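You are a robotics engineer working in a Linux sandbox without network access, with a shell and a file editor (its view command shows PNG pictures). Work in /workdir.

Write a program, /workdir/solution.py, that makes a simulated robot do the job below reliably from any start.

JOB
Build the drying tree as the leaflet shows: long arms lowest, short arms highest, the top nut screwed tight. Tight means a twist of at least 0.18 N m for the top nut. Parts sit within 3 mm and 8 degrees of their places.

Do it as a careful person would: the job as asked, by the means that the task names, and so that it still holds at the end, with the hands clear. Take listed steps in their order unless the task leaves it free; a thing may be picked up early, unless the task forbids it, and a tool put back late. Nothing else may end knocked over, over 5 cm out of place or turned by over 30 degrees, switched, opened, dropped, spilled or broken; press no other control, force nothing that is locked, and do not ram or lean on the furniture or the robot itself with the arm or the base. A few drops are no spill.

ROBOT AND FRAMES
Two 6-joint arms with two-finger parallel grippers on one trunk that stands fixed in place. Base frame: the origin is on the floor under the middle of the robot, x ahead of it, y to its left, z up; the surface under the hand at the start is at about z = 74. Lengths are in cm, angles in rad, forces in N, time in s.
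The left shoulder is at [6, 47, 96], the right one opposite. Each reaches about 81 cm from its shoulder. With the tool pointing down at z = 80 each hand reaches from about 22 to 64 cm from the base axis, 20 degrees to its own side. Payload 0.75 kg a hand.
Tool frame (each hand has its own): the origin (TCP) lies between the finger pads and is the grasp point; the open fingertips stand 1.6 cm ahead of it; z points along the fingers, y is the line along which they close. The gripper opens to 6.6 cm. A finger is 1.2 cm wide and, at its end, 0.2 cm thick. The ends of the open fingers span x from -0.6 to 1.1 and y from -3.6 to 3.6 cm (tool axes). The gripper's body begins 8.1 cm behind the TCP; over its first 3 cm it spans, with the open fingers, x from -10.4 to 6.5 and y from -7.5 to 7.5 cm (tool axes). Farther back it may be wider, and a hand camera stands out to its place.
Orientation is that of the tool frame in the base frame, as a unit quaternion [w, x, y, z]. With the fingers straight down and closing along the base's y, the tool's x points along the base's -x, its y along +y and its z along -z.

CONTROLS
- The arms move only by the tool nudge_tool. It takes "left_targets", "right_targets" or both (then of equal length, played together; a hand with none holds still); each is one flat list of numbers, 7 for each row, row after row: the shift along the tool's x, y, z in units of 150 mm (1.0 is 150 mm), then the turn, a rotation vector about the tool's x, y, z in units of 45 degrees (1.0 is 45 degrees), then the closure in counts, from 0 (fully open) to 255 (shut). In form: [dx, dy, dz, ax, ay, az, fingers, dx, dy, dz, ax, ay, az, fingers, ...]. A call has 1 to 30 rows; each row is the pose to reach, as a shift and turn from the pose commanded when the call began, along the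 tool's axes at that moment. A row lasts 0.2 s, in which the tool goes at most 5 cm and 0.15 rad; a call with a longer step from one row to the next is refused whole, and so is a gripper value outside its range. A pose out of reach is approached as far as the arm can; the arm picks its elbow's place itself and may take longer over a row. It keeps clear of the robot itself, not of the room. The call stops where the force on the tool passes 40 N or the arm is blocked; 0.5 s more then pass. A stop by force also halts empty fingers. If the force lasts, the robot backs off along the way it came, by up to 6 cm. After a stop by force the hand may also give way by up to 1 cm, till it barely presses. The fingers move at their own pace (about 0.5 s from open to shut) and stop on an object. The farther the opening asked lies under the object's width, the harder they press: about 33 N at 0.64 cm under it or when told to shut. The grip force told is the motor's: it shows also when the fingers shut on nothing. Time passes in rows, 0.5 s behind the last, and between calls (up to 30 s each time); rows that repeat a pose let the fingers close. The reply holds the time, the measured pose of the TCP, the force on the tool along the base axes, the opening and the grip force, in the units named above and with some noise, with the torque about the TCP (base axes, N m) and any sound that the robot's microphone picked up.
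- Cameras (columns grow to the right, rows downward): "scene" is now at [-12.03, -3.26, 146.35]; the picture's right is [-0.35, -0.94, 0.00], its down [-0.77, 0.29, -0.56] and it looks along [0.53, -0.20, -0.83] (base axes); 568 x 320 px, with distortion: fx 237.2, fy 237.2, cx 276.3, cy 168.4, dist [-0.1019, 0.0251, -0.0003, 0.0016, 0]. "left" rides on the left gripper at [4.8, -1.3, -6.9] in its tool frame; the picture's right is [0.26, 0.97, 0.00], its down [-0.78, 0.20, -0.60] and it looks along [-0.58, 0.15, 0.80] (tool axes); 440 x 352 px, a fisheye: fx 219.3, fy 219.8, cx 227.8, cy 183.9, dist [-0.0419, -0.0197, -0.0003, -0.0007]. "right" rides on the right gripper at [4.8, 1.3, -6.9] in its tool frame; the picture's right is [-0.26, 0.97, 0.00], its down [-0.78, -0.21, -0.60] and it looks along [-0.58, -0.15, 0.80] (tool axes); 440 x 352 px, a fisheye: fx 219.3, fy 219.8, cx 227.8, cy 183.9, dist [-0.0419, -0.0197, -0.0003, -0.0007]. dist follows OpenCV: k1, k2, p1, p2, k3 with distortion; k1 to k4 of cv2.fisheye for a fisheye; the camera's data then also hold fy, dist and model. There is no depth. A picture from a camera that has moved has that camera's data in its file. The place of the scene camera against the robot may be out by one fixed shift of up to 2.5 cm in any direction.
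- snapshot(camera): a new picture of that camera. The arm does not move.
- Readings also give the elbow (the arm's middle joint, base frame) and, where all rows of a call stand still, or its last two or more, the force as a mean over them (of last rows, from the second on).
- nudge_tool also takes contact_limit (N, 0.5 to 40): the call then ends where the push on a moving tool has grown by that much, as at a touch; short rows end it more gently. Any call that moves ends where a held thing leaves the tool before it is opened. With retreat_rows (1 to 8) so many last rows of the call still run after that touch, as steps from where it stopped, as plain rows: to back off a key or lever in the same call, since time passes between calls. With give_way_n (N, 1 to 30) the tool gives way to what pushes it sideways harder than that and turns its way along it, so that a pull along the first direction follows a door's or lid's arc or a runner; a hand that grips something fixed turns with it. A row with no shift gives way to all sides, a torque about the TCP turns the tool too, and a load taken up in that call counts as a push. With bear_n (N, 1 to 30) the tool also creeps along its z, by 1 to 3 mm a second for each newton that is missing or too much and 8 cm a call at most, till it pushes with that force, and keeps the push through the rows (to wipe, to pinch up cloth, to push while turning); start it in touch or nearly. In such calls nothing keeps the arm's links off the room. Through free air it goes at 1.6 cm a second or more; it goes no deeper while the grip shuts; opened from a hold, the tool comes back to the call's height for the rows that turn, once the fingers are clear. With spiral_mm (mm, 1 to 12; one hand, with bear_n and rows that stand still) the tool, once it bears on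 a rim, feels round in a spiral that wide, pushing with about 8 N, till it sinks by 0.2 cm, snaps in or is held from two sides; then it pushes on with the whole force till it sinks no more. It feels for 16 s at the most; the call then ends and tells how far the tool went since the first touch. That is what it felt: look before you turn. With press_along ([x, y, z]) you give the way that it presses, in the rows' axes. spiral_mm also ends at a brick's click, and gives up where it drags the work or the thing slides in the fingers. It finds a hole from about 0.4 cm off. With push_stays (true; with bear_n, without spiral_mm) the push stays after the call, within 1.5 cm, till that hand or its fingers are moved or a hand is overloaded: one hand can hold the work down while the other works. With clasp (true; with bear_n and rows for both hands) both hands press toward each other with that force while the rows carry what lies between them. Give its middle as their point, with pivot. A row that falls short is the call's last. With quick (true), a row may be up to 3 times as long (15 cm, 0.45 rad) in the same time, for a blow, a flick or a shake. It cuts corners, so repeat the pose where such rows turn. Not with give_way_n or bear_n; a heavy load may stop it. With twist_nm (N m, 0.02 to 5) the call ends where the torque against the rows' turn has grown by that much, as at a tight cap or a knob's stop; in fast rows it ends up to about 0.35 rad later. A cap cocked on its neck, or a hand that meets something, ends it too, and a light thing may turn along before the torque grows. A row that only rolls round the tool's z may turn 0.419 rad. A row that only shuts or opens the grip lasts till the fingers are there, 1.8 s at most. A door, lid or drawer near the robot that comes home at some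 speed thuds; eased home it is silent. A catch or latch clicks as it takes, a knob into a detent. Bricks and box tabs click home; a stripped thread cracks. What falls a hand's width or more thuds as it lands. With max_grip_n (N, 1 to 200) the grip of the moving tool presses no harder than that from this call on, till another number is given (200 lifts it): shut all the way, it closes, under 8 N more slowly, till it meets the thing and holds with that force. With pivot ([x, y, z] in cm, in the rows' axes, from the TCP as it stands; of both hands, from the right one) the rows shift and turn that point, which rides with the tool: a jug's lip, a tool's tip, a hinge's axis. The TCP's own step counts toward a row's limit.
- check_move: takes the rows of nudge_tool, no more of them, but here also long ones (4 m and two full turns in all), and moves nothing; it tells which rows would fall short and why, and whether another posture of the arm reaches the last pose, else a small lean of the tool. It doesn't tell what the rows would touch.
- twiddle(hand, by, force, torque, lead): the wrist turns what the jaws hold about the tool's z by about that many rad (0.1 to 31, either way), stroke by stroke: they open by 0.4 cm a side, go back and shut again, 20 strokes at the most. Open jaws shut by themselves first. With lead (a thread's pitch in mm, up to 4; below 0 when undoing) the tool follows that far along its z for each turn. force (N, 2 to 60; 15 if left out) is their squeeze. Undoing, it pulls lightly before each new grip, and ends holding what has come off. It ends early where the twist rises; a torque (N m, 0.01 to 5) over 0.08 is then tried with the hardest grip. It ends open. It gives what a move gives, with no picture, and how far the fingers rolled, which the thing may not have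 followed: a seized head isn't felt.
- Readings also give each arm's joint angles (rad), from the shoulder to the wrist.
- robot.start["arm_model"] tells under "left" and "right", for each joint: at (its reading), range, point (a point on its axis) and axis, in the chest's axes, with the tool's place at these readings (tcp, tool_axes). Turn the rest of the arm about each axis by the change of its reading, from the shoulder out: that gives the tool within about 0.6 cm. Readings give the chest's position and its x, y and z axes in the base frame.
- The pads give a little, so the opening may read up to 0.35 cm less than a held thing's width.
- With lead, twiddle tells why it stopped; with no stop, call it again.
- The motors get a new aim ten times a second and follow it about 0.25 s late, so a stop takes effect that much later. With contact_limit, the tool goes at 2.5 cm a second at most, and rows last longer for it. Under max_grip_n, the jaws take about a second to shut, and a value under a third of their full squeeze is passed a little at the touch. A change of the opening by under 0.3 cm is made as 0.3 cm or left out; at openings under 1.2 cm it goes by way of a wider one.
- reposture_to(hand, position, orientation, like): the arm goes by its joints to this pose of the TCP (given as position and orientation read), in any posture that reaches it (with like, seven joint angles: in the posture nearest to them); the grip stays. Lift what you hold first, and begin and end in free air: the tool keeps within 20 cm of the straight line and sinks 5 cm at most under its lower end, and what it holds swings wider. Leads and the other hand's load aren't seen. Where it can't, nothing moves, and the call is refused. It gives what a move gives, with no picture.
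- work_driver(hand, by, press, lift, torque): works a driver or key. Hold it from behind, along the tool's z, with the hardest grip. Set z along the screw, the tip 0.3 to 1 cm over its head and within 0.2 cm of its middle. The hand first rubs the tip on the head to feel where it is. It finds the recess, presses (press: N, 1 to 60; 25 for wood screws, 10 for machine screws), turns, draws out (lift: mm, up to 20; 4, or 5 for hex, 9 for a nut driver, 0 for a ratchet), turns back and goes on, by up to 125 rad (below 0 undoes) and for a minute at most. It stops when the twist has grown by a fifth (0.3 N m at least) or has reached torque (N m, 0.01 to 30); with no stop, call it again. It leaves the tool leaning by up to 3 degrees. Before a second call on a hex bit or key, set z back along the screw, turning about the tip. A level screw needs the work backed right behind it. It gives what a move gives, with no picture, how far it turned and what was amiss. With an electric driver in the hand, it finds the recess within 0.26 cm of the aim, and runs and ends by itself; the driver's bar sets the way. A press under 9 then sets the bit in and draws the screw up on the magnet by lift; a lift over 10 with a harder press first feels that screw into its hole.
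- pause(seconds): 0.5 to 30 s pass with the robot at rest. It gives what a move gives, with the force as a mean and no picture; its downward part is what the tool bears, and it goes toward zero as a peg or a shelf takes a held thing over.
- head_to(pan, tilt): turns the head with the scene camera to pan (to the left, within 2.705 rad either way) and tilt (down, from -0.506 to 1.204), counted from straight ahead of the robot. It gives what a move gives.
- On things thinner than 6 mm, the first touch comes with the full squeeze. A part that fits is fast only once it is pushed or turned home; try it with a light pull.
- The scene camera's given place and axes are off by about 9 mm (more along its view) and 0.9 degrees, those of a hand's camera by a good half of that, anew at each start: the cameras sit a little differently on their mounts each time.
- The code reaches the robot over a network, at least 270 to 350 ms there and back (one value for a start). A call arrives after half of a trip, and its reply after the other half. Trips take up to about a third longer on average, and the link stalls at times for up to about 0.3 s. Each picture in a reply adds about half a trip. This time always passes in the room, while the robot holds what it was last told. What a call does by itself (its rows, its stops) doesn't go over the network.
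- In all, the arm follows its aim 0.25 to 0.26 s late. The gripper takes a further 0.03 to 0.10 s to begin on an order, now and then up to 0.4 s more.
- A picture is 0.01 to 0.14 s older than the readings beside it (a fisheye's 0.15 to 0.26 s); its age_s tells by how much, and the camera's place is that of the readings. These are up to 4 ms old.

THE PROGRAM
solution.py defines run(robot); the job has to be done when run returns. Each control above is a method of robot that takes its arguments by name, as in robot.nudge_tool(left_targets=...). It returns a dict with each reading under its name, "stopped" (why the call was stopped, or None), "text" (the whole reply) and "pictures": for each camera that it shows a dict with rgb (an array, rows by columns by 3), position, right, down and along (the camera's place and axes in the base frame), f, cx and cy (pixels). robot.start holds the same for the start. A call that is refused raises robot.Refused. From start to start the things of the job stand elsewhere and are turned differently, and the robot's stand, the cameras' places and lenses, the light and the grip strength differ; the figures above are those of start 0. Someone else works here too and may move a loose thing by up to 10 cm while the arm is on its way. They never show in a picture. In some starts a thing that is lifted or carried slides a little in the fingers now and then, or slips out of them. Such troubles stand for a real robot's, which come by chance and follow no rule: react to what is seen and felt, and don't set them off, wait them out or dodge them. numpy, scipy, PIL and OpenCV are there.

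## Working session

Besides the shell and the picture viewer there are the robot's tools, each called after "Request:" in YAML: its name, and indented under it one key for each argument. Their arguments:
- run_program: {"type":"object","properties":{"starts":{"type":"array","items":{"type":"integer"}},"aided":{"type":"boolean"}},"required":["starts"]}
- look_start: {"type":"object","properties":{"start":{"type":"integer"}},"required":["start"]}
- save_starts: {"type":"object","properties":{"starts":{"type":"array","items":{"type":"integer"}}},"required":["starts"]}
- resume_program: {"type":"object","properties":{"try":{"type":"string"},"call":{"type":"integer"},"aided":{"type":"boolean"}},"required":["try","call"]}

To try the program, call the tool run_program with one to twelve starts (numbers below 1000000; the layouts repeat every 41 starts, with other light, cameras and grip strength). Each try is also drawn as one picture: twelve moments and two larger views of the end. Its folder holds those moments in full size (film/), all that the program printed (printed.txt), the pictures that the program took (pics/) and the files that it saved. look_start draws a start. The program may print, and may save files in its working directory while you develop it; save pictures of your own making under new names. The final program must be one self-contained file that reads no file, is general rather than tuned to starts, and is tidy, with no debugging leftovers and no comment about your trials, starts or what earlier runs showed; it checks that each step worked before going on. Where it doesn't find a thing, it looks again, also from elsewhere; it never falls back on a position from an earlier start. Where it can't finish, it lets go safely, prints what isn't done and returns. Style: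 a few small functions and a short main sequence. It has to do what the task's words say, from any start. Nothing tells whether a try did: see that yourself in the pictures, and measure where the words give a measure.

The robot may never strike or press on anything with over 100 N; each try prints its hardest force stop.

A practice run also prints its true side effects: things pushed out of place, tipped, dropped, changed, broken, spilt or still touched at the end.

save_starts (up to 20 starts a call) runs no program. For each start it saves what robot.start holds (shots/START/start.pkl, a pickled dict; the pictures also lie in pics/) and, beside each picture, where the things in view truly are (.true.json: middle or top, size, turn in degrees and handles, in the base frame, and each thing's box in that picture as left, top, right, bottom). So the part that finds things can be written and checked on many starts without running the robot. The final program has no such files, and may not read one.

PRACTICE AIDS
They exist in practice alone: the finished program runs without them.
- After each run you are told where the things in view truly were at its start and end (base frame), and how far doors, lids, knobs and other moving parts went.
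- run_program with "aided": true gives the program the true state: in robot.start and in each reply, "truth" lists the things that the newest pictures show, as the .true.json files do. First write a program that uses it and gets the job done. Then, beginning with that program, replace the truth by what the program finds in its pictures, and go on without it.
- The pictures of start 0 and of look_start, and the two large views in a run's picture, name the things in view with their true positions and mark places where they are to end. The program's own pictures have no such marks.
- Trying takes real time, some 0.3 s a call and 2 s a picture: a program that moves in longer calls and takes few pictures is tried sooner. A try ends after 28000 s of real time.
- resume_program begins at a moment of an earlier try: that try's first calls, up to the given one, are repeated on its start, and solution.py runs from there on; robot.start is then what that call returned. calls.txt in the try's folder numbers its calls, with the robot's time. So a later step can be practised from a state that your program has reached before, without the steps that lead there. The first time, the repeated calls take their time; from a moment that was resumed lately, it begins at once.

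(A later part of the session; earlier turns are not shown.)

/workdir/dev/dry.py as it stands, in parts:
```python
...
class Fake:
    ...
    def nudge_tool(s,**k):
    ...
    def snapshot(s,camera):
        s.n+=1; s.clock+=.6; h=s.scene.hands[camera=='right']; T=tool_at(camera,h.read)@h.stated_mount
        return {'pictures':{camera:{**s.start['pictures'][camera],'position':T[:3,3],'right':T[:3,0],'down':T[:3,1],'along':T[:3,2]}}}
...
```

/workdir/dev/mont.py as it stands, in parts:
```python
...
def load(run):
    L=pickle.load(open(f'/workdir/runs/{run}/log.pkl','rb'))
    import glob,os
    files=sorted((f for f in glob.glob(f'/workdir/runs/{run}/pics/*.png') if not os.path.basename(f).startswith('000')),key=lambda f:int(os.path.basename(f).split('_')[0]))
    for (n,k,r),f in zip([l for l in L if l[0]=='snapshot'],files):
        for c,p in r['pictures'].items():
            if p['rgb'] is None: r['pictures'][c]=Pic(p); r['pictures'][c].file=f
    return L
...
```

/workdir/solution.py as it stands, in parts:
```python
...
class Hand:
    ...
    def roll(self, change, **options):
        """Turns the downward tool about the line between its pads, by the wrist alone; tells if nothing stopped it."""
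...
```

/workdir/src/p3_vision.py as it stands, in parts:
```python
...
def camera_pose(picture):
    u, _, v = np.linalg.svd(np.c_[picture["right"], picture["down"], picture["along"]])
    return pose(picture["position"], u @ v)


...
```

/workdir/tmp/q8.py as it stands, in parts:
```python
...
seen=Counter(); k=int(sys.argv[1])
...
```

```bash
cd /workdir && for d in runs/054_*; do echo "$d scene pics at: $(ls $d/pics/*_scene.png | xargs -n1 basename | sed 's/_scene.png//' | sort -n | tr '\n' ' ')"; done; cat src/p8b_handling.py
```

```text
runs/054_start1015 scene pics at: 000 
runs/054_start1016 scene pics at: 000 
runs/054_start1017 scene pics at: 000 
runs/054_start1018 scene pics at: 000 
runs/054_start1019 scene pics at: 000 
runs/054_start1020 scene pics at: 000 
runs/054_start1021 scene pics at: 000 
runs/054_start1022 scene pics at: 000 
runs/054_start1023 scene pics at: 000 
runs/054_start1024 scene pics at: 000 


# ------------------------------------------------------------------ taking and passing a part

def lookalikes(part):
    """Moves after which most of a part's edges lie where they did."""
    slides = [pose((far, 0, 0)) for far in (-1.6, -0.8, 0.8, 1.6) if "arm" in part.kind]
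    turns = [spin(2, k * np.pi / 8) for k in (-1, 1, 2) if part.shape.turns == 4]
    return [part.T @ move @ inverse(part.T) for move in slides + turns]


def find_near(scene, part, views, its_leeway, least=0.42):
    """Corrects a part's pose by close pictures and tells how well they bear it out; the newest must show it, too."""
    steps = scene.chance.multivariate_normal(np.zeros(6), its_leeway, 24)
    guesses = [nudged(np.eye(4), part.middle, step) for step in steps]
    best = refit([part], views, its_leeway, scene.parts, lookalikes(part), guesses)
    if best.share < least or not best.still_there:
        raise Lost(part, "is not where it was seen")
    part.T = best.parts[0].T
    return best.share


def close_views(scene, hand, spots, first, margin):
    """A picture of some spots, with two more from a little aside, or from far enough to see past the dish."""
    far = 14 if hand.held and hand.held.kind == "dish" else 5
    asides = [hand.tool @ pose(step) for step in scene.chance.uniform((-far, -far, -4), (far, far, 1), (600, 3))]
    return [first] + look_over(scene, hand, spots + 0.2 * unit(first.eye - spots), 2, asides, [first], margin, apart=3)


def examine(scene, hand, part, its_leeway):
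    """Corrects the pose of the part before a hand, by pictures from there and from aside; gives the pictures."""
    first, expected = scene.look(hand), part.T
    if find_near(scene, part, [first], its_leeway, 0.25) < 0.5:  # one poor picture is not to be trusted
        part.T = expected
    views = close_views(scene, hand, part.skin, first, 1.8)
    find_near(scene, part, views, its_leeway)
    if "arm" in part.kind and part in scene.loose:  # from afar, its peg may have been taken for its tip
        end_for_end = part.T @ pose((part.shape.high[0, 0] - 0.6, 0, 1.2)) @ spin(1, np.pi) @ inverse(part.T)
        part.T = refit([part], views, its_leeway, scene.parts, [end_for_end], doubt=2).parts[0].T
    return views


def squared(hold, grip):
    """The pose nearest to a hold in which the part lies flat between the pads."""
    return nudged(grip.hold, PAD, screw(pose(-PAD) @ hold @ inverse(grip.hold) @ pose(PAD)) * [1, 0, 1, 0, 1, 0])


def take(scene, hand, part, grip, its_leeway):
    """Looks at a part from close by, closes the jaws on it and checks that they hold it."""
    def before(far):
        posture = joints_for(hand.side, part.surfaced @ grip.tool)
        if Space(scene, hand, [part]).fitted(grip.width + SPARE).clearance(posture) < -0.3:
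            raise NoWay(f"the {part.kind} cannot be taken as it lies now")
        return backed(part.T @ grip.tool, far)

    if hand.closure:
        hand.jaws(OPEN, max_grip_n=200)
    travel(scene, hand, joints_for(hand.side, before(4.5)))
    views = examine(scene, hand, part, its_leeway)
    if length(gap(hand.tool, before(4.5)) * [1, 1, 1, 8, 8, 8]) > 2:
        travel(scene, hand, joints_for(hand.side, before(4.5)), 1.2)
    hand.closure = 255 * max(1 - (grip.width + SPARE) / OPEN, 0)
    hand.glide(before(2.4), speed=0.6)
    find_near(scene, part, views + [scene.look(hand)], its_leeway)
    hand.glide(before(1.0), speed=0.6)
    if hand.settle(before(0) @ pose(PAD), pose(PAD)):
        hand.jaws(0)
    if abs(hand.width + 0.09 - grip.width) > min(0.1 + 0.06 * grip.width, 0.3):
        hand.jaws(grip.width + SPARE)
        hand.glide(backed(hand.tool, 4), speed=1)
        raise Lost(part, "was missed by the jaws")
    hand.held, hand.grip, hand.hold = part, grip, squared(inverse(hand.tool) @ part.T, grip)


def let_go(hand, spare=1.0, far=3.5):
    """Opens the jaws a little and draws back."""
    hand.held = None
    hand.relax()
    hand.jaws(hand.grip.width + spare)
    hand.glide(backed(hand.tool, far), speed=0.8)


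def take_from_table(scene, hand, part, grip):
    scene.tries.update([(part, hand), (part, hand, grip)])
    park(scene, hand.fellow)
    take(scene, hand, part, grip, leeway((0.8, 0.8, 0.25), 0.15 if part.fallen == 1 else (0.02, 0.02, 0.1)))


def check_hold(scene, hand, views):
    """Measures how the part sits in the jaws, if the pictures show that."""
    part = Part(hand.held.kind, squared(hand.hold, hand.grip))
    about_pads = tied([part], PAD, leeway((0.25, 0.03, 0.25), (0, 0.1, 0.005)), 0.3)
    guesses = [nudged(np.eye(4), PAD, step) for step in scene.chance.normal(0, (0.5, 0, 0.5, 0, 0.25, 0), (25, 6))]
    slides = lookalikes(part) if "arm" in part.kind else []
    slides += [pose(-far * part.T[:3, 2]) for far in (0.7, 1.4) if "post" in part.kind]
    best = refit([part], [view.inside for view in views], about_pads, (), slides, guesses, doubt=6.5)
    hand.hold = (best.parts[0] if best.share > 0.42 else part).T
    hand.held.T = hand.tool @ hand.hold


def best_meeting(scene, giver, work):
    """The giver's posture and the other hand's grip for an easy handover after which the least work is left."""
    taker, part = giver.fellow, giver.held
    wanted = [grip for grip in grips(part.kind)
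              if work(grip) < HOPELESS and room_between(giver, giver.hold, giver.width, grip) > 0.8]
    for _, group in itertools.groupby(sorted(wanted, key=work), lambda grip: work(grip) // HANDOVER):
        if ways := list(itertools.islice(meetings(scene, giver, list(group)), 50)):
            return min(ways, key=lambda way: way[0] + work(way[2]) + scene.tries[part, taker, way[2]])[1:]


def hand_over(scene, giver, work):
    """Passes the held part to the other hand; tells whether it did."""
    taker, part = giver.fellow, giver.held
    for _ in range(3):
        park(scene, taker)
        check_hold(scene, giver, [scene.look(giver)])
        posture, grip = best_meeting(scene, giver, work) or (None, None)
        if grip is None:
            break
        scene.tries[part, taker, grip] += 1
        try:
            travel(scene, giver, posture)
            check_hold(scene, giver, [scene.look(giver)])
            take(scene, taker, part, grip, leeway(0.5, 0.03))
        except (Lost, NoWay):
            if not giver.held:
                raise
            continue
        let_go(giver, SPARE)
        park(scene, giver)
        return True
    return False


# ------------------------------------------------------------------ fitting a part onto another

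SEARCH = [(0, 0)] * 2 + [0.1 * np.sqrt(1 + 0.7 * k) * spin(2, 2.4 * k)[:2, 0] for k in range(30)]


def places_on(base, kind):
    """Where a part belongs on its base, in every way that it fits; the nut belongs where its thread takes."""
    if "arm" in kind:
        return HOLES
    height = {"dish": 1.2, "hub": 7.5, "nut": 10.3}.get(kind, 3.0 if base.kind == "foot" else 9.5)
    count = SHAPES[kind].turns or 12
    return [pose((0, 0, height), (0, 0, ("post" in kind) * np.pi / 4 + 2 * np.pi * k / count)) for k in range(count)]


def mouths_of(base, kind):
    """How high over its place a part meets each rim that it has to pass, the highest first."""
    tops = base.shape.high[::-1, -1] - places_on(base, kind)[0][2, 3]
    return [1.8] if "arm" in kind else list(tops[tops > 0.5])


def stem_at(scene, seat):
    """The parts of the tree's stem that are next to a point."""
    return [part for part in scene.tree if "arm" not in part.kind and Bulk([part]).distance(seat[None]) < 2]


def stem_views(scene, hand, seat, first):
    """Pictures of the stem round a seat."""
    spots = np.vstack([part.skin for part in stem_at(scene, seat)])
    near = (length(spots[:, :2] - seat[:2]) < 3.5) & (spots[:, 2] > seat[2] - 0.45)
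    return close_views(scene, hand, spots[near], first, 1.1)


def measure_stem(scene, hand, base, place, views):
    """Corrects the tree's pose by some pictures of the stem round a place."""
    seat = (base.T @ place)[:3, 3]
    group, others = stem_at(scene, seat), [part for part in scene.parts if part is not hand.held]
    best = refit(group, views, tied(group, seat, leeway((0.6, 0.6, 0.3), (0.025, 0.025, 0.05))), others,
                 lookalikes(base) * (base.kind == "foot"), map(pose, scene.chance.normal(0, (1, 1, 0), (16, 3))))
    if best.share < 0.4:
        raise Lost(base, "is not where it was seen")
    moved = pose((best.parts[group.index(base)].T @ place)[:3, 3] - seat)
    for part in scene.tree:
        part.T = best.parts[group.index(part)].T if part in group else moved @ part.T


def line_up(scene, hand, base, place, mouth):
    """Takes the held part over its place, and measures it and its base."""
    travel(scene, hand, hand.toward(raised(base.T @ place @ inverse(hand.hold), mouth + 1.5)))
    view = scene.look(hand)
    check_hold(scene, hand, [view])
    view.clear = view.inside.without([Part(hand.held.kind, hand.hold)]).clear
    views = stem_views(scene, hand, (base.T @ place)[:3, 3], view)
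    measure_stem(scene, hand, base, place, views)
    check_hold(scene, hand, views)
    travel(scene, hand, hand.toward(raised(base.T @ place @ inverse(hand.hold), mouth + 1.2)), 0.6)


def height_over(goal, hand):
    return (inverse(goal) @ hand.held.T)[2, 3]


def peck(hand, aim):
    """Lifts the held part off a rim, sets it straight and lowers it onto an aim; gives how far from that it stops."""
    for lead in 0.013 + 0.005 * np.arange(6):
        if height_over(aim, hand) < 0.3:
            hand.dip(aim, hand.hold, -0.45, lead)
    if length(gap(hand.held.T, aim)[3:5]) > 0.045:
        hand.glide(aim @ pose((0, 0, 0.6)), hand.hold, speed=0.3)
    hand.dip(aim, hand.hold, 0.7, wiggle=0.04)
    return (inverse(aim) @ hand.held.T)[:3, 3]


def slide(hand, goal, wiggles=(0, 0.05, 0.05)):
    """Lowers the held part along the goal's axis; where it sticks, it is wiggled and pushed harder."""
    stalls = 0
    while stalls < 3 and (left := height_over(goal, hand)) > (0.08 if stalls == 0 else -0.3):
        aside = (inverse(goal) @ hand.held.T)[:2, 3] / 2
        to = goal @ pose((*aside, max(left - 0.7, -0.2 if stalls == 0 else left - 0.3)))
        aims = [hand.reachable(hand.toward(to @ spin(2, wiggles[stalls] * way) @ inverse(hand.hold)))
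                for way in ((0, 1, 1, 0, -1, -1, 0, 0.5, -0.5, 0, 0) if stalls else (0, 0, 0))]
        lead = FRICTION * np.tanh((aims[-1] - hand.q) / 0.003) + hand.effort(-UP * (1 + 2.5 * stalls), hand.hold)
        hand.play([(hand.q + aims[0]) / 2 + lead] + [aim + lead for aim in aims], pressing=True)
        stalls = stalls + 1 if left - height_over(goal, hand) < 0.1 else 0


def sinks(hand, mouth, level):
    """Urges the held part on where it has begun to drop over a rim; tells whether it gets below a level."""
    here = (inverse(mouth) @ hand.held.T)[:3, 3]
    hand.dip(mouth @ pose(here), hand.hold, 0.5, wiggle=0.04)
    if height_over(mouth, hand) > level:
        slide(hand, mouth @ pose((*here[:2], level - 0.2)), (0, 0.05, 0.11))
    return height_over(mouth, hand) < level


def thread(hand, mouth):
    """Pecks about with the held part till it drops over a rim; tells whether it did."""
    hand.glide(mouth @ pose((0, 0, 0.6)), hand.hold, speed=0.3)
    heights, level, strays = [], -1.2 if "arm" in hand.held.kind else -0.95, 0
    if hand.held.kind == "nut":  # it drops so little that the stud's tip has to be felt first
        heights.append(peck(hand, mouth @ pose((0, 0.6, 0)))[2])
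        level = heights[0] - 0.36
    for aside in SEARCH[:32 if hand.held.kind == "dish" else 14]:
        rim = np.clip(np.percentile(heights or [0.1], 75), -0.5, 0.5)
        *astray, height = peck(hand, mouth @ pose((*aside, rim)))
        if height < -0.18 and sinks(hand, mouth, level):
            return length(gap(mouth, hand.held.T)[:2]) < 0.75
        heights.append(rim + height)
        strays += length(astray) > 0.6 or height > 0.6
        if strays > 2:
            break
    return False


def height_left(scene, part, base, place, views):
    """How high a part that was let go sits over its place on the stem, and how well it is borne out there."""
    seat = (base.T @ place)[:3, 3]
    group = [part, *stem_at(scene, seat)]
    together = tied(group, seat, leeway(0.3, 0.03))
    together[:6, :6] += tied([part], seat, leeway((0.01, 0.01, 0.3), 0.03))
    stem = [other.T for other in group[1:]]
    trials = [Trial(group, [base.T @ place @ pose((0, 0, height)), *stem], views, together, scene.parts, reach)
              for height, reach in ((0, 4), (0, 9), (0.6, 9), (1.4, 9), (2.4, 9))]
    best = max(trials, key=lambda trial: trial.merit + 3 * (trial in trials[:2]))
    part.T = best.parts[0].T
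    return (inverse(best.parts[group.index(base)].T @ place) @ part.T)[2, 3], best.shares[0]


def push_home(scene, hand, base, place):
    """Slides the held part down to its place, lets go and tells whether it is home; if not, it is taken again."""
    part = hand.held
    for _ in range(2):
        slide(hand, base.T @ place)
        *astray, felt = (inverse(base.T @ place) @ part.T)[:3, 3]
        if length(astray) > 0.9 and felt > 0.6:
            break
        let_go(hand)
        views = [scene.look(hand)]
        seen, share = height_left(scene, part, base, place, views)
        if abs(seen) > 0.17 or share < 0.55:
            views = stem_views(scene, hand, (base.T @ place)[:3, 3], views[0])
            if share < 0.55:
                measure_stem(scene, hand, base, place, views)
            seen, share = height_left(scene, part, base, place, views)
        if share < 0.4 or seen < -0.5:
            raise Lost(part, "has not stayed on the tree")
        if min(seen, np.average([seen, felt], weights=[len(views), 1.5])) < 0.26:
            return True
        take(scene, hand, part, hand.grip, leeway(0.15, 0.02))
    return False


def put_on(scene, hand, base, place):
    """Fits the held part and tells whether that worked; if it is still in the hand, it is lifted clear again."""
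    mouths = mouths_of(base, hand.held.kind)
    line_up(scene, hand, base, place, mouths[0])
    try:
        if not all(thread(hand, base.T @ place @ pose((0, 0, mouth))) for mouth in mouths):
            return False
        if hand.held.kind != "nut":
            return push_home(scene, hand, base, place)
        stroke(hand)
        let_go(hand, OPEN, OVER_NUT)
        return True
    finally:
        if hand.held:
            hand.glide(raised(hand.held.T, mouths[0] + 1.3 - height_over(base.T @ place, hand)), hand.hold, speed=0.3)


# ------------------------------------------------------------------ screwing the nut down

STROKE = 2.0  # the wrist rolls so far to either side
OVER_NUT = 1.7  # the hand lifts so far to roll back
TIGHT = 0.42  # N m; less the wrist's friction, this is still well over the twist that is asked for


def stroke(hand):
    """Turns the nut with a light grip as far as the wrist goes; tells whether it ran free."""
    hand.held = None
    hand.jaws(0, max_grip_n=10)
    return hand.width > 3 and hand.roll(np.clip(STROKE - hand.rolled, 0.1, 2 * STROKE), twist_nm=0.12)


def tighten(hand):
    """Turns the nut with a firm grip, in small steps; tells whether it has come tight."""
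    hand.jaws(0, max_grip_n=200)
    twists = [0]
    while len(twists) < 70 and min(twists[-2:]) < TIGHT and hand.width > 3:
        hand.roll(0.015)
        twists.append(hand.twist)
    return min(twists[-2:]) >= TIGHT and hand.width > 3


def reach_round(scene, hand, nut, margin):
    """Sets the open jaws round the nut's knob, rolled back for a stroke; tells whether they got there."""
    def pads(height):
        x, y, _ = nut.middle - hand.shoulder
        return looking(carry(nut.T, 2.6 * UP) + height * UP, np.arctan2(y, x) + STROKE)

    travel(scene, hand, hand.toward(pads(OVER_NUT) @ pose(-PAD)), margin)
    find_near(scene, nut, [scene.look(hand)], leeway((0.8, 0.8, 0.15), 0.02))
    hand.glide(pads(1.3), pose(PAD))
    hand.glide(pads(0.5), pose(PAD))
    return hand.settle(pads(0), pose(PAD))


def screw_down(scene):
    """Runs the nut down its thread, stroke by stroke, and tightens it when it has met the hub."""
    nut, hub, free = scene.tree[-1], scene.tree[-6], True
    hand = scene.nearest_hand(nut)
    for count in range(24):
        if reach_round(scene, hand, nut, 0.8 if count else 2):
            down = not free and (count > 11 or (inverse(hub.T) @ nut.T)[2, 3] < 2.3)
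            scene.tight = down and tighten(hand)
            free = not scene.tight and stroke(hand)
        let_go(hand, OPEN, OVER_NUT)
        if scene.tight:
            return
    raise Trouble("the nut does not come tight")
```

```bash
cd /workdir && grep -n "def look_again" -A28 solution.py; grep -n "^def fetch" -A45 solution.py; grep -n "^def clear_away" -A30 solution.py; cat dev/twist.py
```

```text
1406:def look_again(scene, place=None):
1407-    """Looks round a place, then everywhere; forgets parts that have gone, finds missing ones, gives the pictures."""
1408-    near, pictures = [] if place is None else [(WHOLE_TABLE[length(WHOLE_TABLE[:, :2] - place[:2]) < 15], 5)], []
1409-    for spots, count in [*near, (WHOLE_TABLE, 13)]:
1410-        views = look_round(scene, spots, count) if len(spots) else []
1411-        pictures += views
1412-        shown = [part for part in scene.loose if views and cdist(spots, [part.middle]).min() < 10]
1413-        if shown:
1414-            calibrate(scene.hands, shown, views, 0.02, scene.tree)
1415-        if scene.tree and len(best_views(scene.tree[0].middle, views, 3)) == 3:
1416-            find_tree(scene, views)
1417-        for part in shown:
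1418-            good, seen, _ = support(part, best_views(part.middle, views, 6), scene.parts)
1419-            if good < 0.4 * seen - 10:
1420-                scene.parts.remove(part)
1421-        find_parts(views, scene.parts, scene.free, stances=(upright, toppled))
1422-        if views and not missing(scene.parts):
1423-            break
1424-    return pictures
1425-
1426-
1427-# ------------------------------------------------------------------ ways to hold a part
1428-
1429-SPARE = 1.6  # how much wider than a part the jaws open to take it
1430-
1431-# For each round part: height of the pads, width there, directions, and whether it is fitted by this seat.
1432-SEATS = {"foot": [(2.2, 2.6, 16, True)], "dish": [(1.3, 3.6, 16, True)], "hub": [(1.15, 5.9, 8, True)],
1433-         "post": [(9.5, 1.2, 4, True), (2.0, 2.6, 24, False), (6.0, 2.6, 24, False)],
1434-         "top post": [(8.95, 1.2, 4, True), (2.0, 2.6, 24, False), (6.0, 2.6, 24, False)],
2122:def fetch(scene, kind):
2123-    """Gets a part of this kind into a hand that can fit it; those that the tree would shut in come first."""
2124-    for _ in range(10):
2125-        hand = scene.holder
2126-        if hand is None:
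2127-            parts, work = [part for part in scene.loose if part.kind == kind], rating(scene, kind)
2128-            if not parts:
2129-                raise Trouble(f"no {kind} has been found")
2130-            urgent = shut_in(scene, parts, scene.planned)
2131-            lift(scene, liftings(scene, urgent, work) or liftings(scene, parts, work), parts)
2132-        elif hand.held.kind != kind:
2133-            set_down(scene, hand)
2134-        elif fitting(scene, hand, kind, next_places(scene, kind), hand.grip, hand.hold, SLACK)[0] < np.inf:
2135-            return hand
2136-        elif not ("arm" in kind and hand_over(scene, hand, partial(rating(scene, kind), hand.fellow))):
2137-            set_down(scene, hand)
2138-    raise Trouble(f"the {kind} cannot be taken so that it can be fitted")
2139-
2140-
2141-# ------------------------------------------------------------------ the foot's site
2142-
2143-REACH = 46.5  # how far from its shoulder a hand can turn the nut on the finished tree
2144-
2145-
2146-def off_site(foot, site):
2147-    """The shift and the turn that take the foot to a site; an eighth of a turn more or less serves as well."""
2148-    x, y, *_, turn = gap(foot.T, site)
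2149-    return np.array([x, y, 0, 0, 0, (turn + np.pi / 8) % (np.pi / 4) - np.pi / 8])
2150-
2151-
2152-def way_to(foot, site):
2153-    """The foot at some points of the straight way to a site."""
2154-    way = off_site(foot, site)
2155-    shares = np.linspace(1, 0, int(length(way[:2]) / 3) + 1, endpoint=False)
2156-    return [Part("foot", nudged(foot.T, foot.T[:3, 3], way * share)) for share in shares]
2157-
2158-
2159-def on_the_way(scene, way):
2160-    """The loose parts that the foot, or the hand on it, would meet on a way."""
2161-    bulk = Bulk(way)
2162-    return [part for part in scene.loose
2163-            if part.kind != "foot" and bulk.distance(part.skin).min() < (2 if "post" in part.kind else 0.8)]
2164-
2165-
2166-def choose_site(scene, foot):
2167-    """Where the foot is to stand: in a hand's reach for the nut, no arm aimed at its shoulder, little to clear away."""
2109:def clear_away(scene, in_the_way):
2110-    """Sets parts aside for as long as a function names some that are in the way; none is moved more than five times."""
2111-    while parts := [part for part in in_the_way() if scene.tries[part] < 5]:
2112-        ways = sorted(liftings(scene, parts), key=lambda way: not handy(way[1], way[2], scene.planned[0]))
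2113-        scene.tries.update([ways[0][2]] if ways else parts)
2114-        with suppress(NoWay):
2115-            lift(scene, ways, parts)
2116-        if scene.holder:
2117-            set_down(scene, scene.holder)
2118-        elif not ways:
2119-            break
2120-
2121-
2122-def fetch(scene, kind):
2123-    """Gets a part of this kind into a hand that can fit it; those that the tree would shut in come first."""
2124-    for _ in range(10):
2125-        hand = scene.holder
2126-        if hand is None:
2127-            parts, work = [part for part in scene.loose if part.kind == kind], rating(scene, kind)
2128-            if not parts:
2129-                raise Trouble(f"no {kind} has been found")
2130-            urgent = shut_in(scene, parts, scene.planned)
2131-            lift(scene, liftings(scene, urgent, work) or liftings(scene, parts, work), parts)
2132-        elif hand.held.kind != kind:
2133-            set_down(scene, hand)
2134-        elif fitting(scene, hand, kind, next_places(scene, kind), hand.grip, hand.hold, SLACK)[0] < np.inf:
2135-            return hand
2136-        elif not ("arm" in kind and hand_over(scene, hand, partial(rating(scene, kind), hand.fellow))):
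2137-            set_down(scene, hand)
2138-    raise Trouble(f"the {kind} cannot be taken so that it can be fitted")
2139-
import re,glob,sys,pickle,numpy as np
from scipy.spatial.transform import Rotation as R
for f in sorted(glob.glob(f'/workdir/runs/{sys.argv[1]}_*/trace.txt')):
    t=open(f).read()
    if 'tighten True' not in t: continue
    L=pickle.load(open(f.replace('trace.txt','log.pkl'),'rb'))
    def tw(n):
        name,k,r=L[n-1]; s='left' if 'left_targets' in k else 'right'
        return -R.from_quat(np.roll(r[s+'_orientation'],-1)).as_matrix()[:,2]@r[s+'_torque'], r[s+'_joint angles'][-1]
    free=[tw(int(n))[0] for n in re.findall(r'\[(\d+)\|.*stroke True',t)]
    e=int(re.search(r'\[(\d+)\|.*tighten True',t).group(1)); a=e
    while 'max_grip_n' not in L[a-1][1]: a-=1
    seq=np.array([tw(n) for n in range(a,e+1)])
    print(f.split('/')[3],f'free {np.median(free):.2f}+-{np.std(free):.2f} steps {len(seq)} turned {abs(seq[-1,1]-seq[0,1]):.2f}',' '.join(f'{100*x:.0f}' for x in seq[-22:,0]))
```

```bash
cd /workdir && cp solution.py tmp/final_solution.py; grep -n "^def look_round" -A26 solution.py; grep -n "recover\|look_again" runs/052_*/trace.txt runs/053_*/trace.txt | cut -c1-200; grep -c "" runs/053_start642/trace.txt; sed -n 1,50p runs/053_start642/trace.txt | cut -c1-160
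```

```text
1350:def look_round(scene, spots, count, known=()):
1351-    """Pictures of some spots on the table, from high up; each hand takes its own side and the middle."""
1352-    views = []
1353-    for hand in scene.hands:
1354-        hand.jaws(OPEN)
1355-        park(scene, hand)
1356-    for hand in scene.hands:
1357-        own = spots[carry(MIRROR[hand.side], spots)[:, 1] < 20]
1358-        if len(own) > 0.2 * len(spots):
1359-            views += look_over(scene.imagined(things=[BLANKET]), hand, own, count, known=[*known, *views])
1360-            park(scene, hand)
1361-    return views
1362-
1363-
1364-# ------------------------------------------------------------------ keeping track of the parts
1365-
1366-WHOLE_TABLE = layer(TABLE + 1.5, np.mgrid[22:76:4, -74:75:4].reshape(2, -1).T)
1367-
1368-
1369-def survey(scene):
1370-    """Calibrates the hands and finds all parts and obstacles; what is unclear is looked at again."""
1371-    hands, parts, views = scene.hands, scene.parts, look_round(scene, WHOLE_TABLE, 13)
1372-    for hand in hands:
1373-        own = [view for view in views if view.hand is hand]
1374-        hand.white, hand.vivid = palette(own)
1375-        hand.mount = true_mount(own)
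1376-    rough = rough_offsets(hands, views)
420
[155|429s|198c] surveyed, missing {'short arm': 1}
[155|429s|198c] 1 foot
[155|429s|207c]   site [31.25 -9.75 -0.2 ] from [ 53.63 -11.96  -0.03]
[155|429s|207c]   take hub@39,-8,75 right tilt 0 w5.9 fit at [-0.   0.   1.2]
[158|467s|207c]       near hub [-0.02  0.16  0.08] [ 0.8 -0.2  0.2] share 0.87/1
[162|472s|208c]       near hub [-0.01 -0.01  0.01] [ 0.6  0.1 -0.1] share 0.77/3
[165|477s|208c]       near hub [0.   0.01 0.  ] [ 0.1 -0.   0. ] share 0.79/4
[169|485s|208c]     taken pad off [ 0.    0.1  -0.11] turn [ 0.  -0.5 -0. ] w 5.85
[171|487s|208c]       hold share 0.80/1 pad [ 0.02 -0.04 -0.07] turn [-0.1  0.   0.4] w 5.85
[175|503s|214c]       hold share 0.78/1 pad [-0.   -0.01 -0.01] turn [ 0.  -0.2 -0. ] w 5.85
[180|513s|214c]   put hub@47,-52,75
[180|513s|214c]   take short arm@38,-21,75(up 0.0) right tilt 0 w1.2 - at [8.8 0.3 0.6]
[184|521s|214c]       near short arm [ 0.13 -0.19  0.14] [ 0.3 -0.   0.7] share 0.85/1
[188|527s|215c]       near short arm [ 0.02  0.02 -0.05] [ 0.2 -0.2  0.1] share 0.82/3
[191|532s|216c]       near short arm [-0.01 -0.    0.02] [ 0.2  0.  -0. ] share 0.81/4
[194|538s|216c]     taken pad off [-0.13  0.01  0.  ] turn [0.  0.3 0. ] w 1.11
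[196|540s|216c]       hold share 0.78/1 pad [0.08 0.05 0.01] turn [-0.  -0.6  0.5] w 1.11
[200|554s|220c]       hold share 0.75/1 pad [ 0.01 -0.05 -0.  ] turn [ 0.   0.6 -0.3] w 1.11
[205|564s|220c]   put short arm@58,-50,75(up 0.0)
[205|564s|221c]   take foot@54,-12,77 right tilt 11 w2.6 fit at [-0.  -0.   2.2]
[212|580s|221c]       near foot [ 0.02 -0.04  0.05] [-0.5 -0.3  1.9] share 0.81/1
[216|587s|222c]       near foot [-0.01 -0.01 -0.01] [-0.1  0.   0.3] share 0.83/3
[220|593s|223c]       near foot [-0.01  0.01 -0.  ] [-0.  -0.  -0.9] share 0.82/4
[223|600s|223c]     taken pad off [0.   0.01 0.01] turn [0.  0.2 0. ] w 2.58
[233|617s|223c]       near foot [ 0.1  -0.19  0.06] [-0.2  0.   7.3] share 0.79/1
[239|628s|224c]       near foot [-0.02 -0.06 -0.  ] [-0.1 -0.   0.3] share 0.82/3
[239|628s|224c]   dragged to [ 46.26 -11.26  -0.03] goal [ 46.17 -11.22  -0.09]
[239|628s|224c]   take foot@46,-11,77 right tilt 0 w2.6 fit at [0.  0.  2.2]
[244|642s|225c]       near foot [-0.11  0.14 -0.  ] [1.  0.3 0. ] share 0.77/1
[248|648s|226c]       near foot [-0.02 -0.01 -0.02] [ 0.1 -0.1 -0.5] share 0.72/3
[252|655s|226c]       near foot [0.01 0.   0.  ] [ 0.   0.  -0.3] share 0.70/4
[255|662s|226c]     taken pad off [0.   0.12 0.04] turn [-0.   0.3  0. ] w 2.58
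[265|679s|227c]       near foot [-0.03 -0.21  0.09] [0.4 0.2 7.6] share 0.63/1
[271|689s|228c]       near foot [-0.05  0.   -0.03] [ 0.4 -0.1  0.7] share 0.66/3
[271|689s|228c]   dragged to [ 38.58 -10.55  -0.04] goal [ 38.76 -10.51  -0.12]
[271|689s|229c]   take foot@39,-11,77 right tilt 1 w2.6 fit at [0.  0.  2.2]
[276|703s|229c]       near foot [ 0.11 -0.19 -0.03] [-1.2 -0.1  1.1] share 0.92/1
[280|709s|230c]       near foot [0.01 0.03 0.  ] [-0.1 -0.   0.6] share 0.91/3
[284|716s|230c]       near foot [-0.01  0.01  0.01] [ 0.1 -0.  -0.1] share 0.89/4
[287|722s|230c]     taken pad off [ 0.   0.  -0.1] turn [-0.  -0.3  0. ] w 2.58
[297|739s|231c]       near foot [ 0.14 -0.33  0.07] [-0.   0.  13.9] share 0.82/1
[303|749s|232c]       near foot [-0.01  0.03 -0.03] [-0.1  0.   1.2] share 0.85/3
[303|749s|232c]   dragged to [31.04 -9.99 -0.08] goal [31.25 -9.75 -0.2 ]
[303|749s|232c] 2 dish
[305|759s|234c]   take dish@57,20,75 left tilt 23 w3.6 fit at [-0.  -0.   1.3]
[308|766s|234c]       near dish [-0.07 -0.06  0.15] [-0.4  0.1 -0.5] share 0.86/1
[312|772s|235c]       near dish [-0.01 -0.02 -0.  ] [-0.1  0.2 -0.7] share 0.86/3
[315|777s|236c]       near dish [0.   0.01 0.01] [ 0.1 -0.  -0.5] share 0.86/4
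[320|786s|236c]     taken pad off [-0.   -0.21  0.23] turn [-0.  -2.1 -0. ] w 3.48
[325|797s|236c]       hold SLID share 0.77/1 pad [ 0.01  0.4  -0.03] turn [-0.2 -0.  -0.2] w 3.48
```

```bash
cd /workdir && grep -n -i "trouble\|Lost\|Dropped\|again" runs/052_*/trace.txt runs/053_*/trace.txt | cut -c1-170 | head -40
cat > dev/rounds.py <<'E'
"""rounds.py RUNS: finds the look-round episodes (a trouble was recovered) from the saved pictures alone"""
import sys,glob,json,os,numpy as np
for r in sys.argv[1:]:
    T={int(l.split()[0]):float(l.split()[1]) for l in open(r+'/calls.txt') if l.split()[0].isdigit()}
    P=[]
    for f in glob.glob(r+'/pics/*.json'):
        b=os.path.basename(f)
        if 'true' in b: continue
        n,s=b[:-5].split('_')[:2]
        if int(n): P.append((int(n),s,json.load(open(f))))
    P.sort(key=lambda p:p[0])
    runs=[];cur=[]
    for a,b in zip(P,P[1:]):
        far=np.linalg.norm(np.subtract(a[2]['position'],b[2]['position']))>7 or np.dot(a[2]['along'],b[2]['along'])<.95
        if a[1]==b[1] and far and b[0]-a[0]<=4 and min(a[2]['position'][2],b[2]['position'][2])>95 and np.dot(a[2]['right'],b[2]['right'])<.9995: cur.append(a[0])
        else:
            if len(cur)>=3: runs.append((cur[0],a[0],a[1][0],len(cur)+1))
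            cur=[]
    print(r.split('/')[-1],len(P),runs)
E
python3 dev/rounds.py runs/052_* runs/053_* runs/054_*
```

```text
runs/052_start578/trace.txt:180:[708|1498s|158c] TROUBLE Lost: the hub was missed by the jaws  <build add_part fetch lift take_from_table take>
runs/052_start578/trace.txt:182:[738|1571s|162c]   looked again, missing {}
runs/052_start586/trace.txt:69:[324|726s|103c] TROUBLE Dropped: the hub has slipped from the right hand  <build add_part put_on line_up travel follow play>
runs/052_start586/trace.txt:71:[354|808s|113c]   looked again, missing {}
runs/052_start587/trace.txt:38:[226|479s|81c] TROUBLE Lost: the nut is not where it was seen  <build add_part clear_away lift take_from_table take examine find_near>
runs/052_start587/trace.txt:39:[243|522s|86c]   looked again, missing {}
runs/052_start591/trace.txt:88:[462|1038s|232c] TROUBLE Lost: the nut is not where it was seen  <build add_part clear_away lift take_from_table take find_near>
runs/052_start591/trace.txt:90:[493|1126s|240c]   looked again, missing {}
runs/052_start596/trace.txt:272:[950|1992s|200c] TROUBLE Lost: the hub is not where it was seen  <build add_part fetch lift take_from_table take examine find_near>
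runs/052_start596/trace.txt:274:[980|2073s|210c]   looked again, missing {}
runs/052_start600/trace.txt:21:[148|361s|76c] TROUBLE Lost: the foot is not where it was seen  <build place_foot drag take_from_table take examine find_near>
runs/052_start600/trace.txt:22:[175|432s|79c]   looked again, missing {}
runs/052_start600/trace.txt:83:[376|856s|121c] TROUBLE Dropped: the hub has slipped from the right hand  <build add_part fetch lift glide shift play>
runs/052_start600/trace.txt:84:[392|898s|126c]   looked again, missing {}
runs/053_start640/trace.txt:258:[884|1829s|178c] TROUBLE Lost: the hub is not where it was seen  <build add_part fetch lift take_from_table take examine find_near>
runs/053_start640/trace.txt:259:[907|1892s|184c]   looked again, missing {}
runs/053_start642/trace.txt:345:[1236|2644s|340c] TROUBLE Trouble: no short arm has been found  <build add_part fetch>
runs/053_start642/trace.txt:347:[1302|2793s|352c]   looked again, missing {}
runs/053_start644/trace.txt:126:[490|1034s|121c] TROUBLE Lost: the long arm is not where it was seen  <build add_part fetch lift take_from_table take examine find_near>
runs/053_start644/trace.txt:127:[510|1082s|124c]   looked again, missing {}
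runs/053_start649/trace.txt:217:[813|1687s|207c] TROUBLE Lost: the medium arm is not where it was seen  <build add_part fetch lift take_from_table take examine find_near>
runs/053_start649/trace.txt:218:[829|1731s|209c]   looked again, missing {}
052_start578 318 [(9, 40, 'l', 13), (44, 74, 'r', 13), (81, 97, 'l', 6), (102, 114, 'r', 6), (776, 785, 'l', 5), (789, 797, 'r', 5)]
052_start586 334 [(8, 40, 'l', 13), (44, 74, 'r', 13), (82, 96, 'l', 6), (100, 113, 'r', 6), (376, 387, 'l', 5), (391, 401, 'r', 5)]
052_start587 314 [(9, 40, 'l', 13), (45, 76, 'r', 13), (83, 97, 'l', 6), (101, 115, 'r', 6), (274, 283, 'r', 5)]
052_start588 300 [(9, 41, 'l', 13), (45, 75, 'r', 13), (82, 96, 'l', 6), (100, 113, 'r', 6)]
052_start591 365 [(8, 39, 'l', 13), (44, 74, 'r', 13), (80, 94, 'l', 6), (99, 108, 'r', 4), (119, 128, 'l', 5), (138, 149, 'r', 6), (155, 167, 'l', 6), (170, 177, 'r', 4), (520, 530, 'l', 5), (534, 543, 'r', 5)]
052_start596 315 [(9, 40, 'l', 13), (45, 75, 'r', 13), (84, 97, 'l', 6), (102, 114, 'r', 6), (1021, 1032, 'l', 5), (1035, 1045, 'r', 5)]
052_start600 314 [(9, 41, 'l', 13), (45, 75, 'r', 13), (82, 96, 'l', 6), (102, 115, 'r', 6), (191, 197, 'l', 4), (201, 209, 'r', 5), (432, 441, 'r', 5)]
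052_start602 296 [(9, 40, 'l', 13), (45, 75, 'r', 13), (83, 97, 'l', 6), (101, 114, 'r', 6)]
052_start606 302 [(9, 41, 'l', 13), (45, 75, 'r', 13), (82, 95, 'l', 6), (99, 111, 'r', 6)]
053_start620 288 [(8, 40, 'l', 13), (44, 74, 'r', 13), (82, 89, 'l', 4), (100, 113, 'r', 6)]
053_start624 290 [(9, 40, 'l', 13), (45, 75, 'r', 13), (84, 98, 'l', 6), (103, 116, 'r', 6)]
053_start633 347 [(9, 41, 'l', 13), (45, 75, 'r', 13), (101, 113, 'r', 6), (138, 150, 'r', 6), (157, 169, 'l', 6), (173, 185, 'r', 6)]
053_start634 295 [(9, 41, 'l', 13), (45, 75, 'r', 13), (83, 90, 'l', 4), (104, 117, 'r', 6)]
053_start638 281 [(9, 40, 'l', 13), (45, 75, 'r', 13), (82, 96, 'l', 6), (100, 111, 'r', 6)]
053_start639 300 [(9, 40, 'l', 13), (45, 75, 'r', 13), (83, 90, 'l', 4), (101, 114, 'r', 6)]
053_start640 304 [(9, 41, 'l', 13), (45, 75, 'r', 13), (84, 96, 'l', 6), (100, 113, 'r', 6), (960, 969, 'r', 5)]
053_start642 369 [(9, 41, 'l', 13), (45, 75, 'r', 13), (91, 99, 'l', 4), (105, 118, 'r', 6), (125, 138, 'l', 6), (143, 155, 'r', 6), (163, 174, 'l', 6), (177, 188, 'r', 6), (1311, 1338, 'l', 13), (1341, 1369, 'r', 13)]
053_start644 327 [(9, 40, 'l', 13), (44, 74, 'r', 13), (81, 94, 'l', 6), (100, 113, 'r', 6), (548, 556, 'r', 4)]
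053_start649 325 [(9, 40, 'l', 13), (45, 75, 'r', 13), (81, 93, 'l', 6), (99, 111, 'r', 6), (881, 890, 'r', 5)]
054_start1015 300 [(9, 40, 'l', 13), (45, 75, 'r', 13), (82, 96, 'l', 6), (100, 113, 'r', 6)]
054_start1016 307 [(9, 40, 'l', 13), (45, 75, 'r', 13), (81, 95, 'l', 6), (100, 110, 'r', 5)]
054_start1017 308 [(9, 40, 'l', 13), (45, 75, 'r', 13), (81, 88, 'l', 4), (99, 112, 'r', 6), (127, 134, 'l', 4), (145, 154, 'r', 5), (500, 512, 'l', 5), (516, 526, 'r', 5)]
054_start1018 317 [(9, 41, 'l', 13), (45, 75, 'r', 13), (81, 95, 'l', 6), (99, 112, 'r', 6)]
054_start1019 310 [(9, 41, 'l', 13), (45, 75, 'r', 13), (82, 96, 'l', 6), (100, 107, 'r', 4)]
054_start1020 330 [(9, 40, 'l', 13), (45, 75, 'r', 13), (83, 96, 'l', 6), (100, 113, 'r', 6), (167, 177, 'l', 5), (183, 192, 'r', 5)]
054_start1021 296 [(9, 41, 'l', 13), (45, 75, 'r', 13), (81, 95, 'l', 6), (100, 113, 'r', 6)]
054_start1022 321 [(9, 40, 'l', 13), (45, 75, 'r', 13), (82, 96, 'l', 6), (101, 115, 'r', 6)]
054_start1023 339 [(8, 40, 'l', 13), (44, 74, 'r', 13), (101, 115, 'r', 6), (1246, 1255, 'l', 5)]
054_start1024 275 [(9, 40, 'l', 13), (45, 75, 'r', 13), (83, 97, 'l', 6), (101, 114, 'r', 6)]
```

```bash
cd /workdir && cat > dev/before.py <<'E'
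import sys,glob,os,cv2,numpy as np
rows=[]
for spec in sys.argv[1:]:
    r,c,nb,na=spec.split(':'); c=int(c); nb=int(nb); na=int(na)
    F=sorted(glob.glob(f'runs/{r}/pics/*.png'),key=lambda f:int(os.path.basename(f).split('_')[0]))
    N=[int(os.path.basename(f).split('_')[0]) for f in F]
    k=next(i for i,n in enumerate(N) if n>=c)
    for f in F[k-nb:k+na]:
        a=cv2.imread(f); cv2.putText(a,r[-4:]+' '+os.path.basename(f)[:-4],(4,18),0,.6,(0,0,255),2); rows.append(a)
rows+=[0*rows[0]]*(-len(rows)%4)
cv2.imwrite('tmp/b.png',np.vstack([np.hstack(rows[k:k+4]) for k in range(0,len(rows),4)]))
E
python3 dev/before.py 054_start1017:500:4:0 054_start1020:167:4:0 054_start1023:1246:6:2
```

```text
(no output)
```

View /workdir/tmp/b.png

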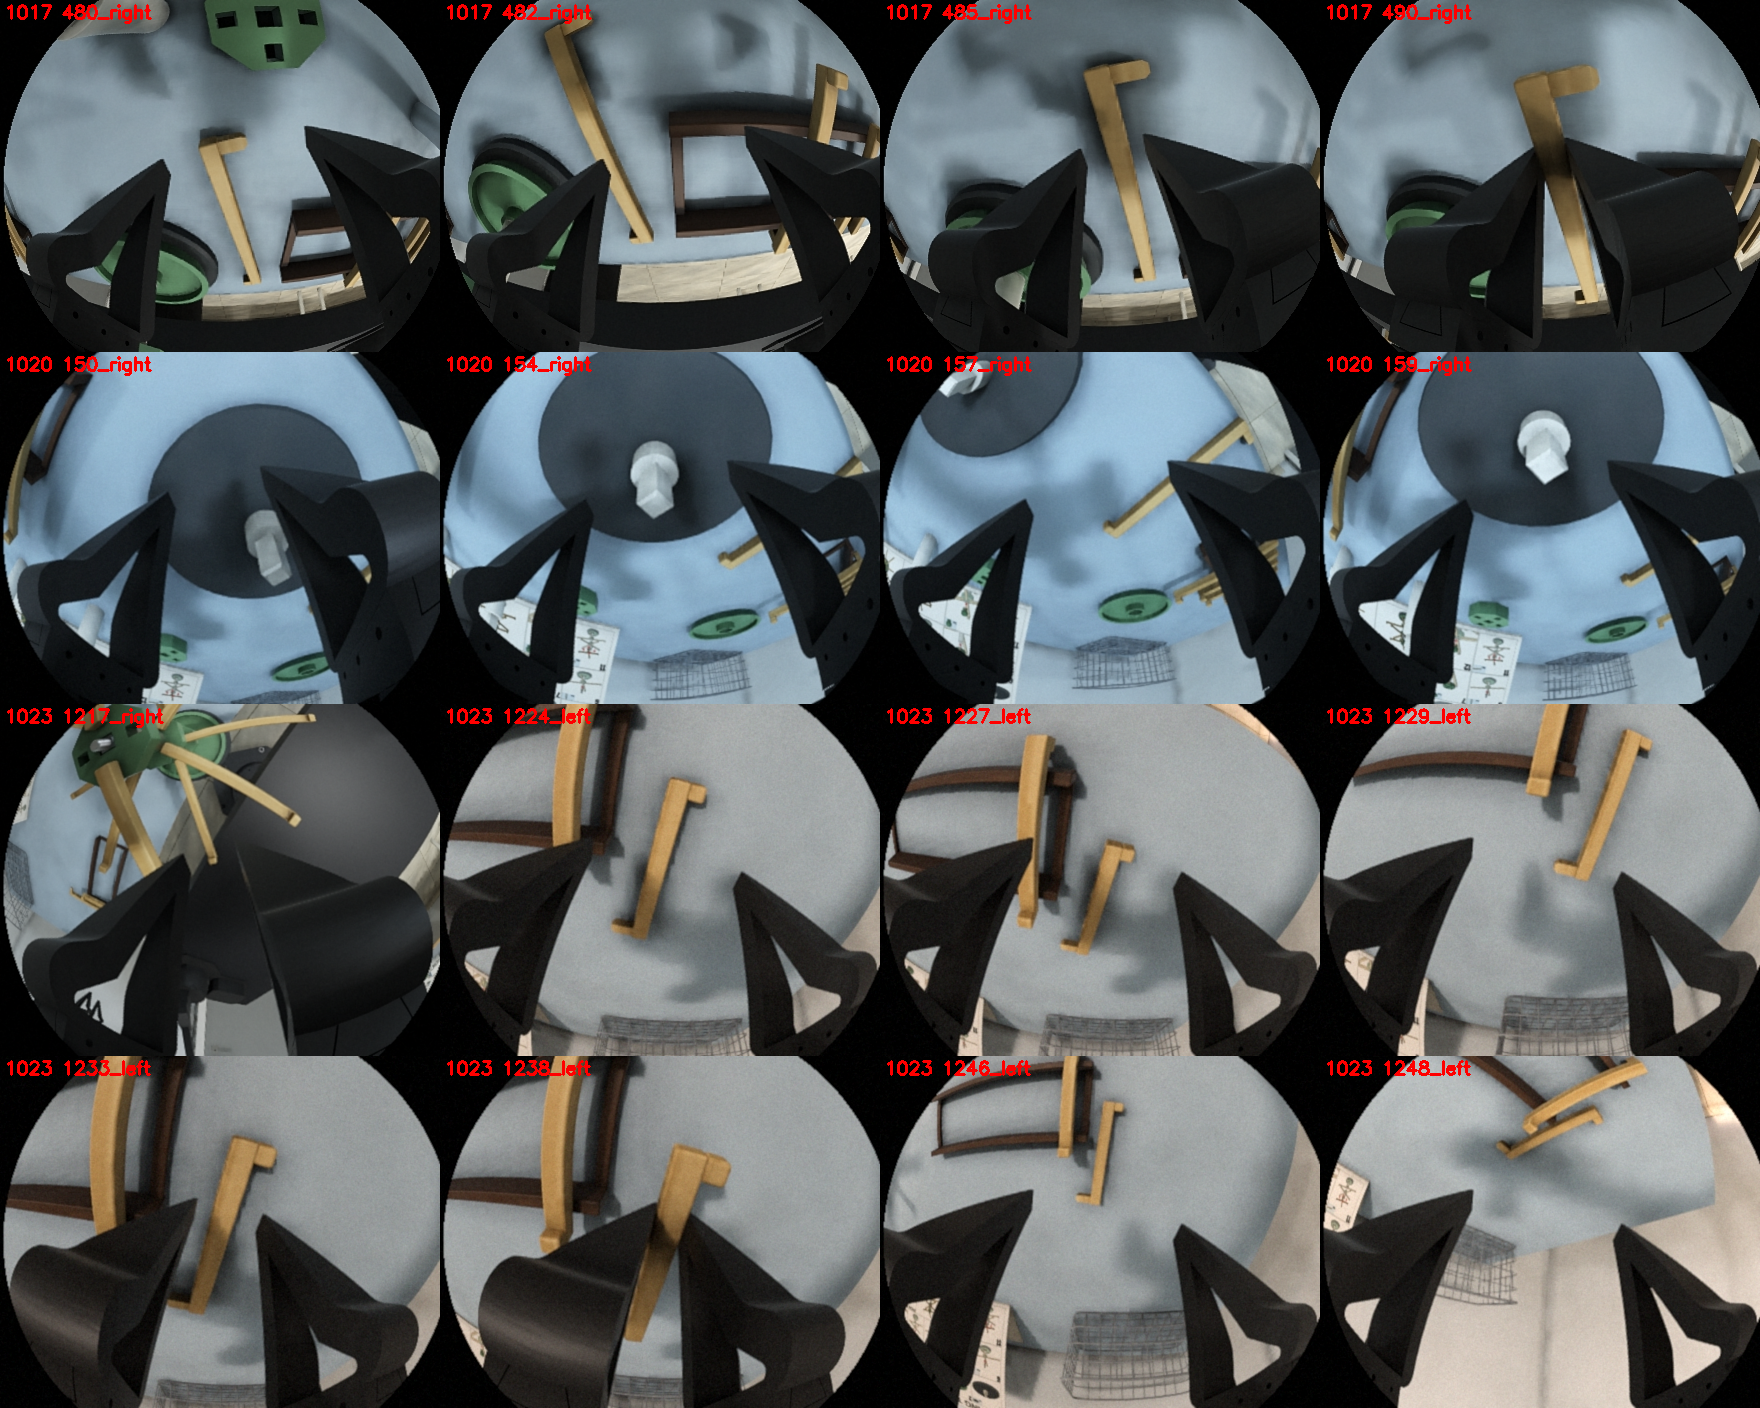

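```bash
cd /workdir && cat > dev/probe_end.py <<'E'
import numpy as np
from scipy.spatial.transform import Rotation as R
def show(s):
    for side in ("left","right"):
        z=R.from_quat(np.roll(s[side+'_orientation'],-1)).as_matrix()[:,2]
        print(side,"at",np.round(s[side+'_position'],1),"width",s[side+'_grip_width'],"twist %.2f"%(-z@s[side+'_torque']))
def truth(r,seen):
    for t in r.get("truth") or []:
        line=str({k:v for k,v in t.items() if k not in("box","boxes","handles")}) if isinstance(t,dict) else str(t)
        if line not in seen and any(w in line for w in("short","nut","foot")):
            seen.add(line); print(line[:220])
def run(robot):
    s=robot.start; show(s); seen=set()
    for side in ("left","right"):
        if 3<s[side+'_grip_width']<5.5 and s[side+'_position'][2]>104:
            robot.nudge_tool(**{side+"_targets":[0,0,0,0,0,0,0]*4})
            robot.nudge_tool(**{side+"_targets":[v for k in range(1,9) for v in (0,0,-k/30,0,0,0,0)]})
            truth(robot.snapshot(camera=side),seen)
    truth(robot.snapshot(camera="scene"),seen)
E
cp dev/probe_end.py solution.py
python3 - <<'E'
import glob,numpy as np
for r in sorted(glob.glob('runs/054_*')):
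    L=[l.split() for l in open(r+'/calls.txt') if l.split()[0].isdigit()]
    d=np.diff([float(l[1]) for l in L])
    print(r[-4:],' '.join(f"{l[0]}:{x:.1f}" for l,x in zip(L[-12:],d[-12:])))
E
sed -n 488,500p runs/054_start1017/calls.txt; sed -n 1236,1246p runs/054_start1023/calls.txt
```

```text
1015 1386:1.2 1387:1.2 1388:1.2 1389:1.3 1390:1.3 1391:1.7 1392:2.0 1393:1.4 1394:2.0 1395:1.9 1396:4.1 1397:4.0
1016 1544:1.2 1545:1.2 1546:1.3 1547:1.2 1548:1.2 1549:1.2 1550:1.7 1551:2.0 1552:1.4 1553:1.8 1554:5.2 1555:2.0
1017 1468:1.2 1469:1.2 1470:1.2 1471:1.2 1472:1.7 1473:2.0 1474:1.4 1475:2.1 1476:1.8 1477:4.2 1478:4.1 1479:1.4
1018 1507:1.3 1508:1.2 1509:1.3 1510:1.3 1511:1.3 1512:1.3 1513:1.7 1514:2.0 1515:1.5 1516:1.9 1517:5.1 1518:2.2
1019 1448:1.4 1449:1.4 1450:1.3 1451:1.7 1452:2.1 1453:1.5 1454:2.1 1455:1.9 1456:2.3 1457:1.8 1458:4.1 1459:4.2
1020 1594:1.2 1595:1.2 1596:1.2 1597:1.6 1598:2.0 1599:1.4 1600:2.0 1601:1.8 1602:2.1 1603:1.8 1604:4.0 1605:4.0
1021 1396:1.3 1397:1.3 1398:1.2 1399:1.3 1400:1.3 1401:1.6 1402:2.1 1403:1.5 1404:2.0 1405:1.9 1406:4.2 1407:4.0
1022 1520:1.1 1521:1.3 1522:1.2 1523:1.2 1524:1.2 1525:1.6 1526:2.0 1527:1.5 1528:2.0 1529:1.8 1530:4.1 1531:4.1
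1023 1590:1.3 1591:1.2 1592:1.3 1593:1.2 1594:1.3 1595:1.6 1596:3.3 1597:1.4 1598:2.1 1599:1.8 1600:4.1 1601:4.1
1024 1294:1.2 1295:1.3 1296:1.2 1297:1.7 1298:2.0 1299:1.5 1300:2.0 1301:1.8 1302:2.2 1303:1.8 1304:4.1 1305:4.0
488 1066.2 s nudge_tool
489 1068.1 s nudge_tool
490 1068.5 s snapshot
491 1071.7 s nudge_tool
492 1074.1 s nudge_tool
493 1079.0 s nudge_tool
494 1083.8 s nudge_tool
495 1088.6 s nudge_tool
496 1091.0 s nudge_tool
497 1091.3 s snapshot
498 1095.9 s nudge_tool
499 1100.1 s nudge_tool
500 1100.5 s snapshot
1236 2526.6 s nudge_tool
1237 2528.0 s nudge_tool
1238 2530.4 s nudge_tool
1239 2532.9 s nudge_tool
1240 2534.5 s nudge_tool
1241 2536.2 s nudge_tool
1242 2539.4 s nudge_tool
1243 2542.7 s nudge_tool
1244 2544.3 s nudge_tool
1245 2546.3 s nudge_tool
1246 2548.2 s nudge_tool
```

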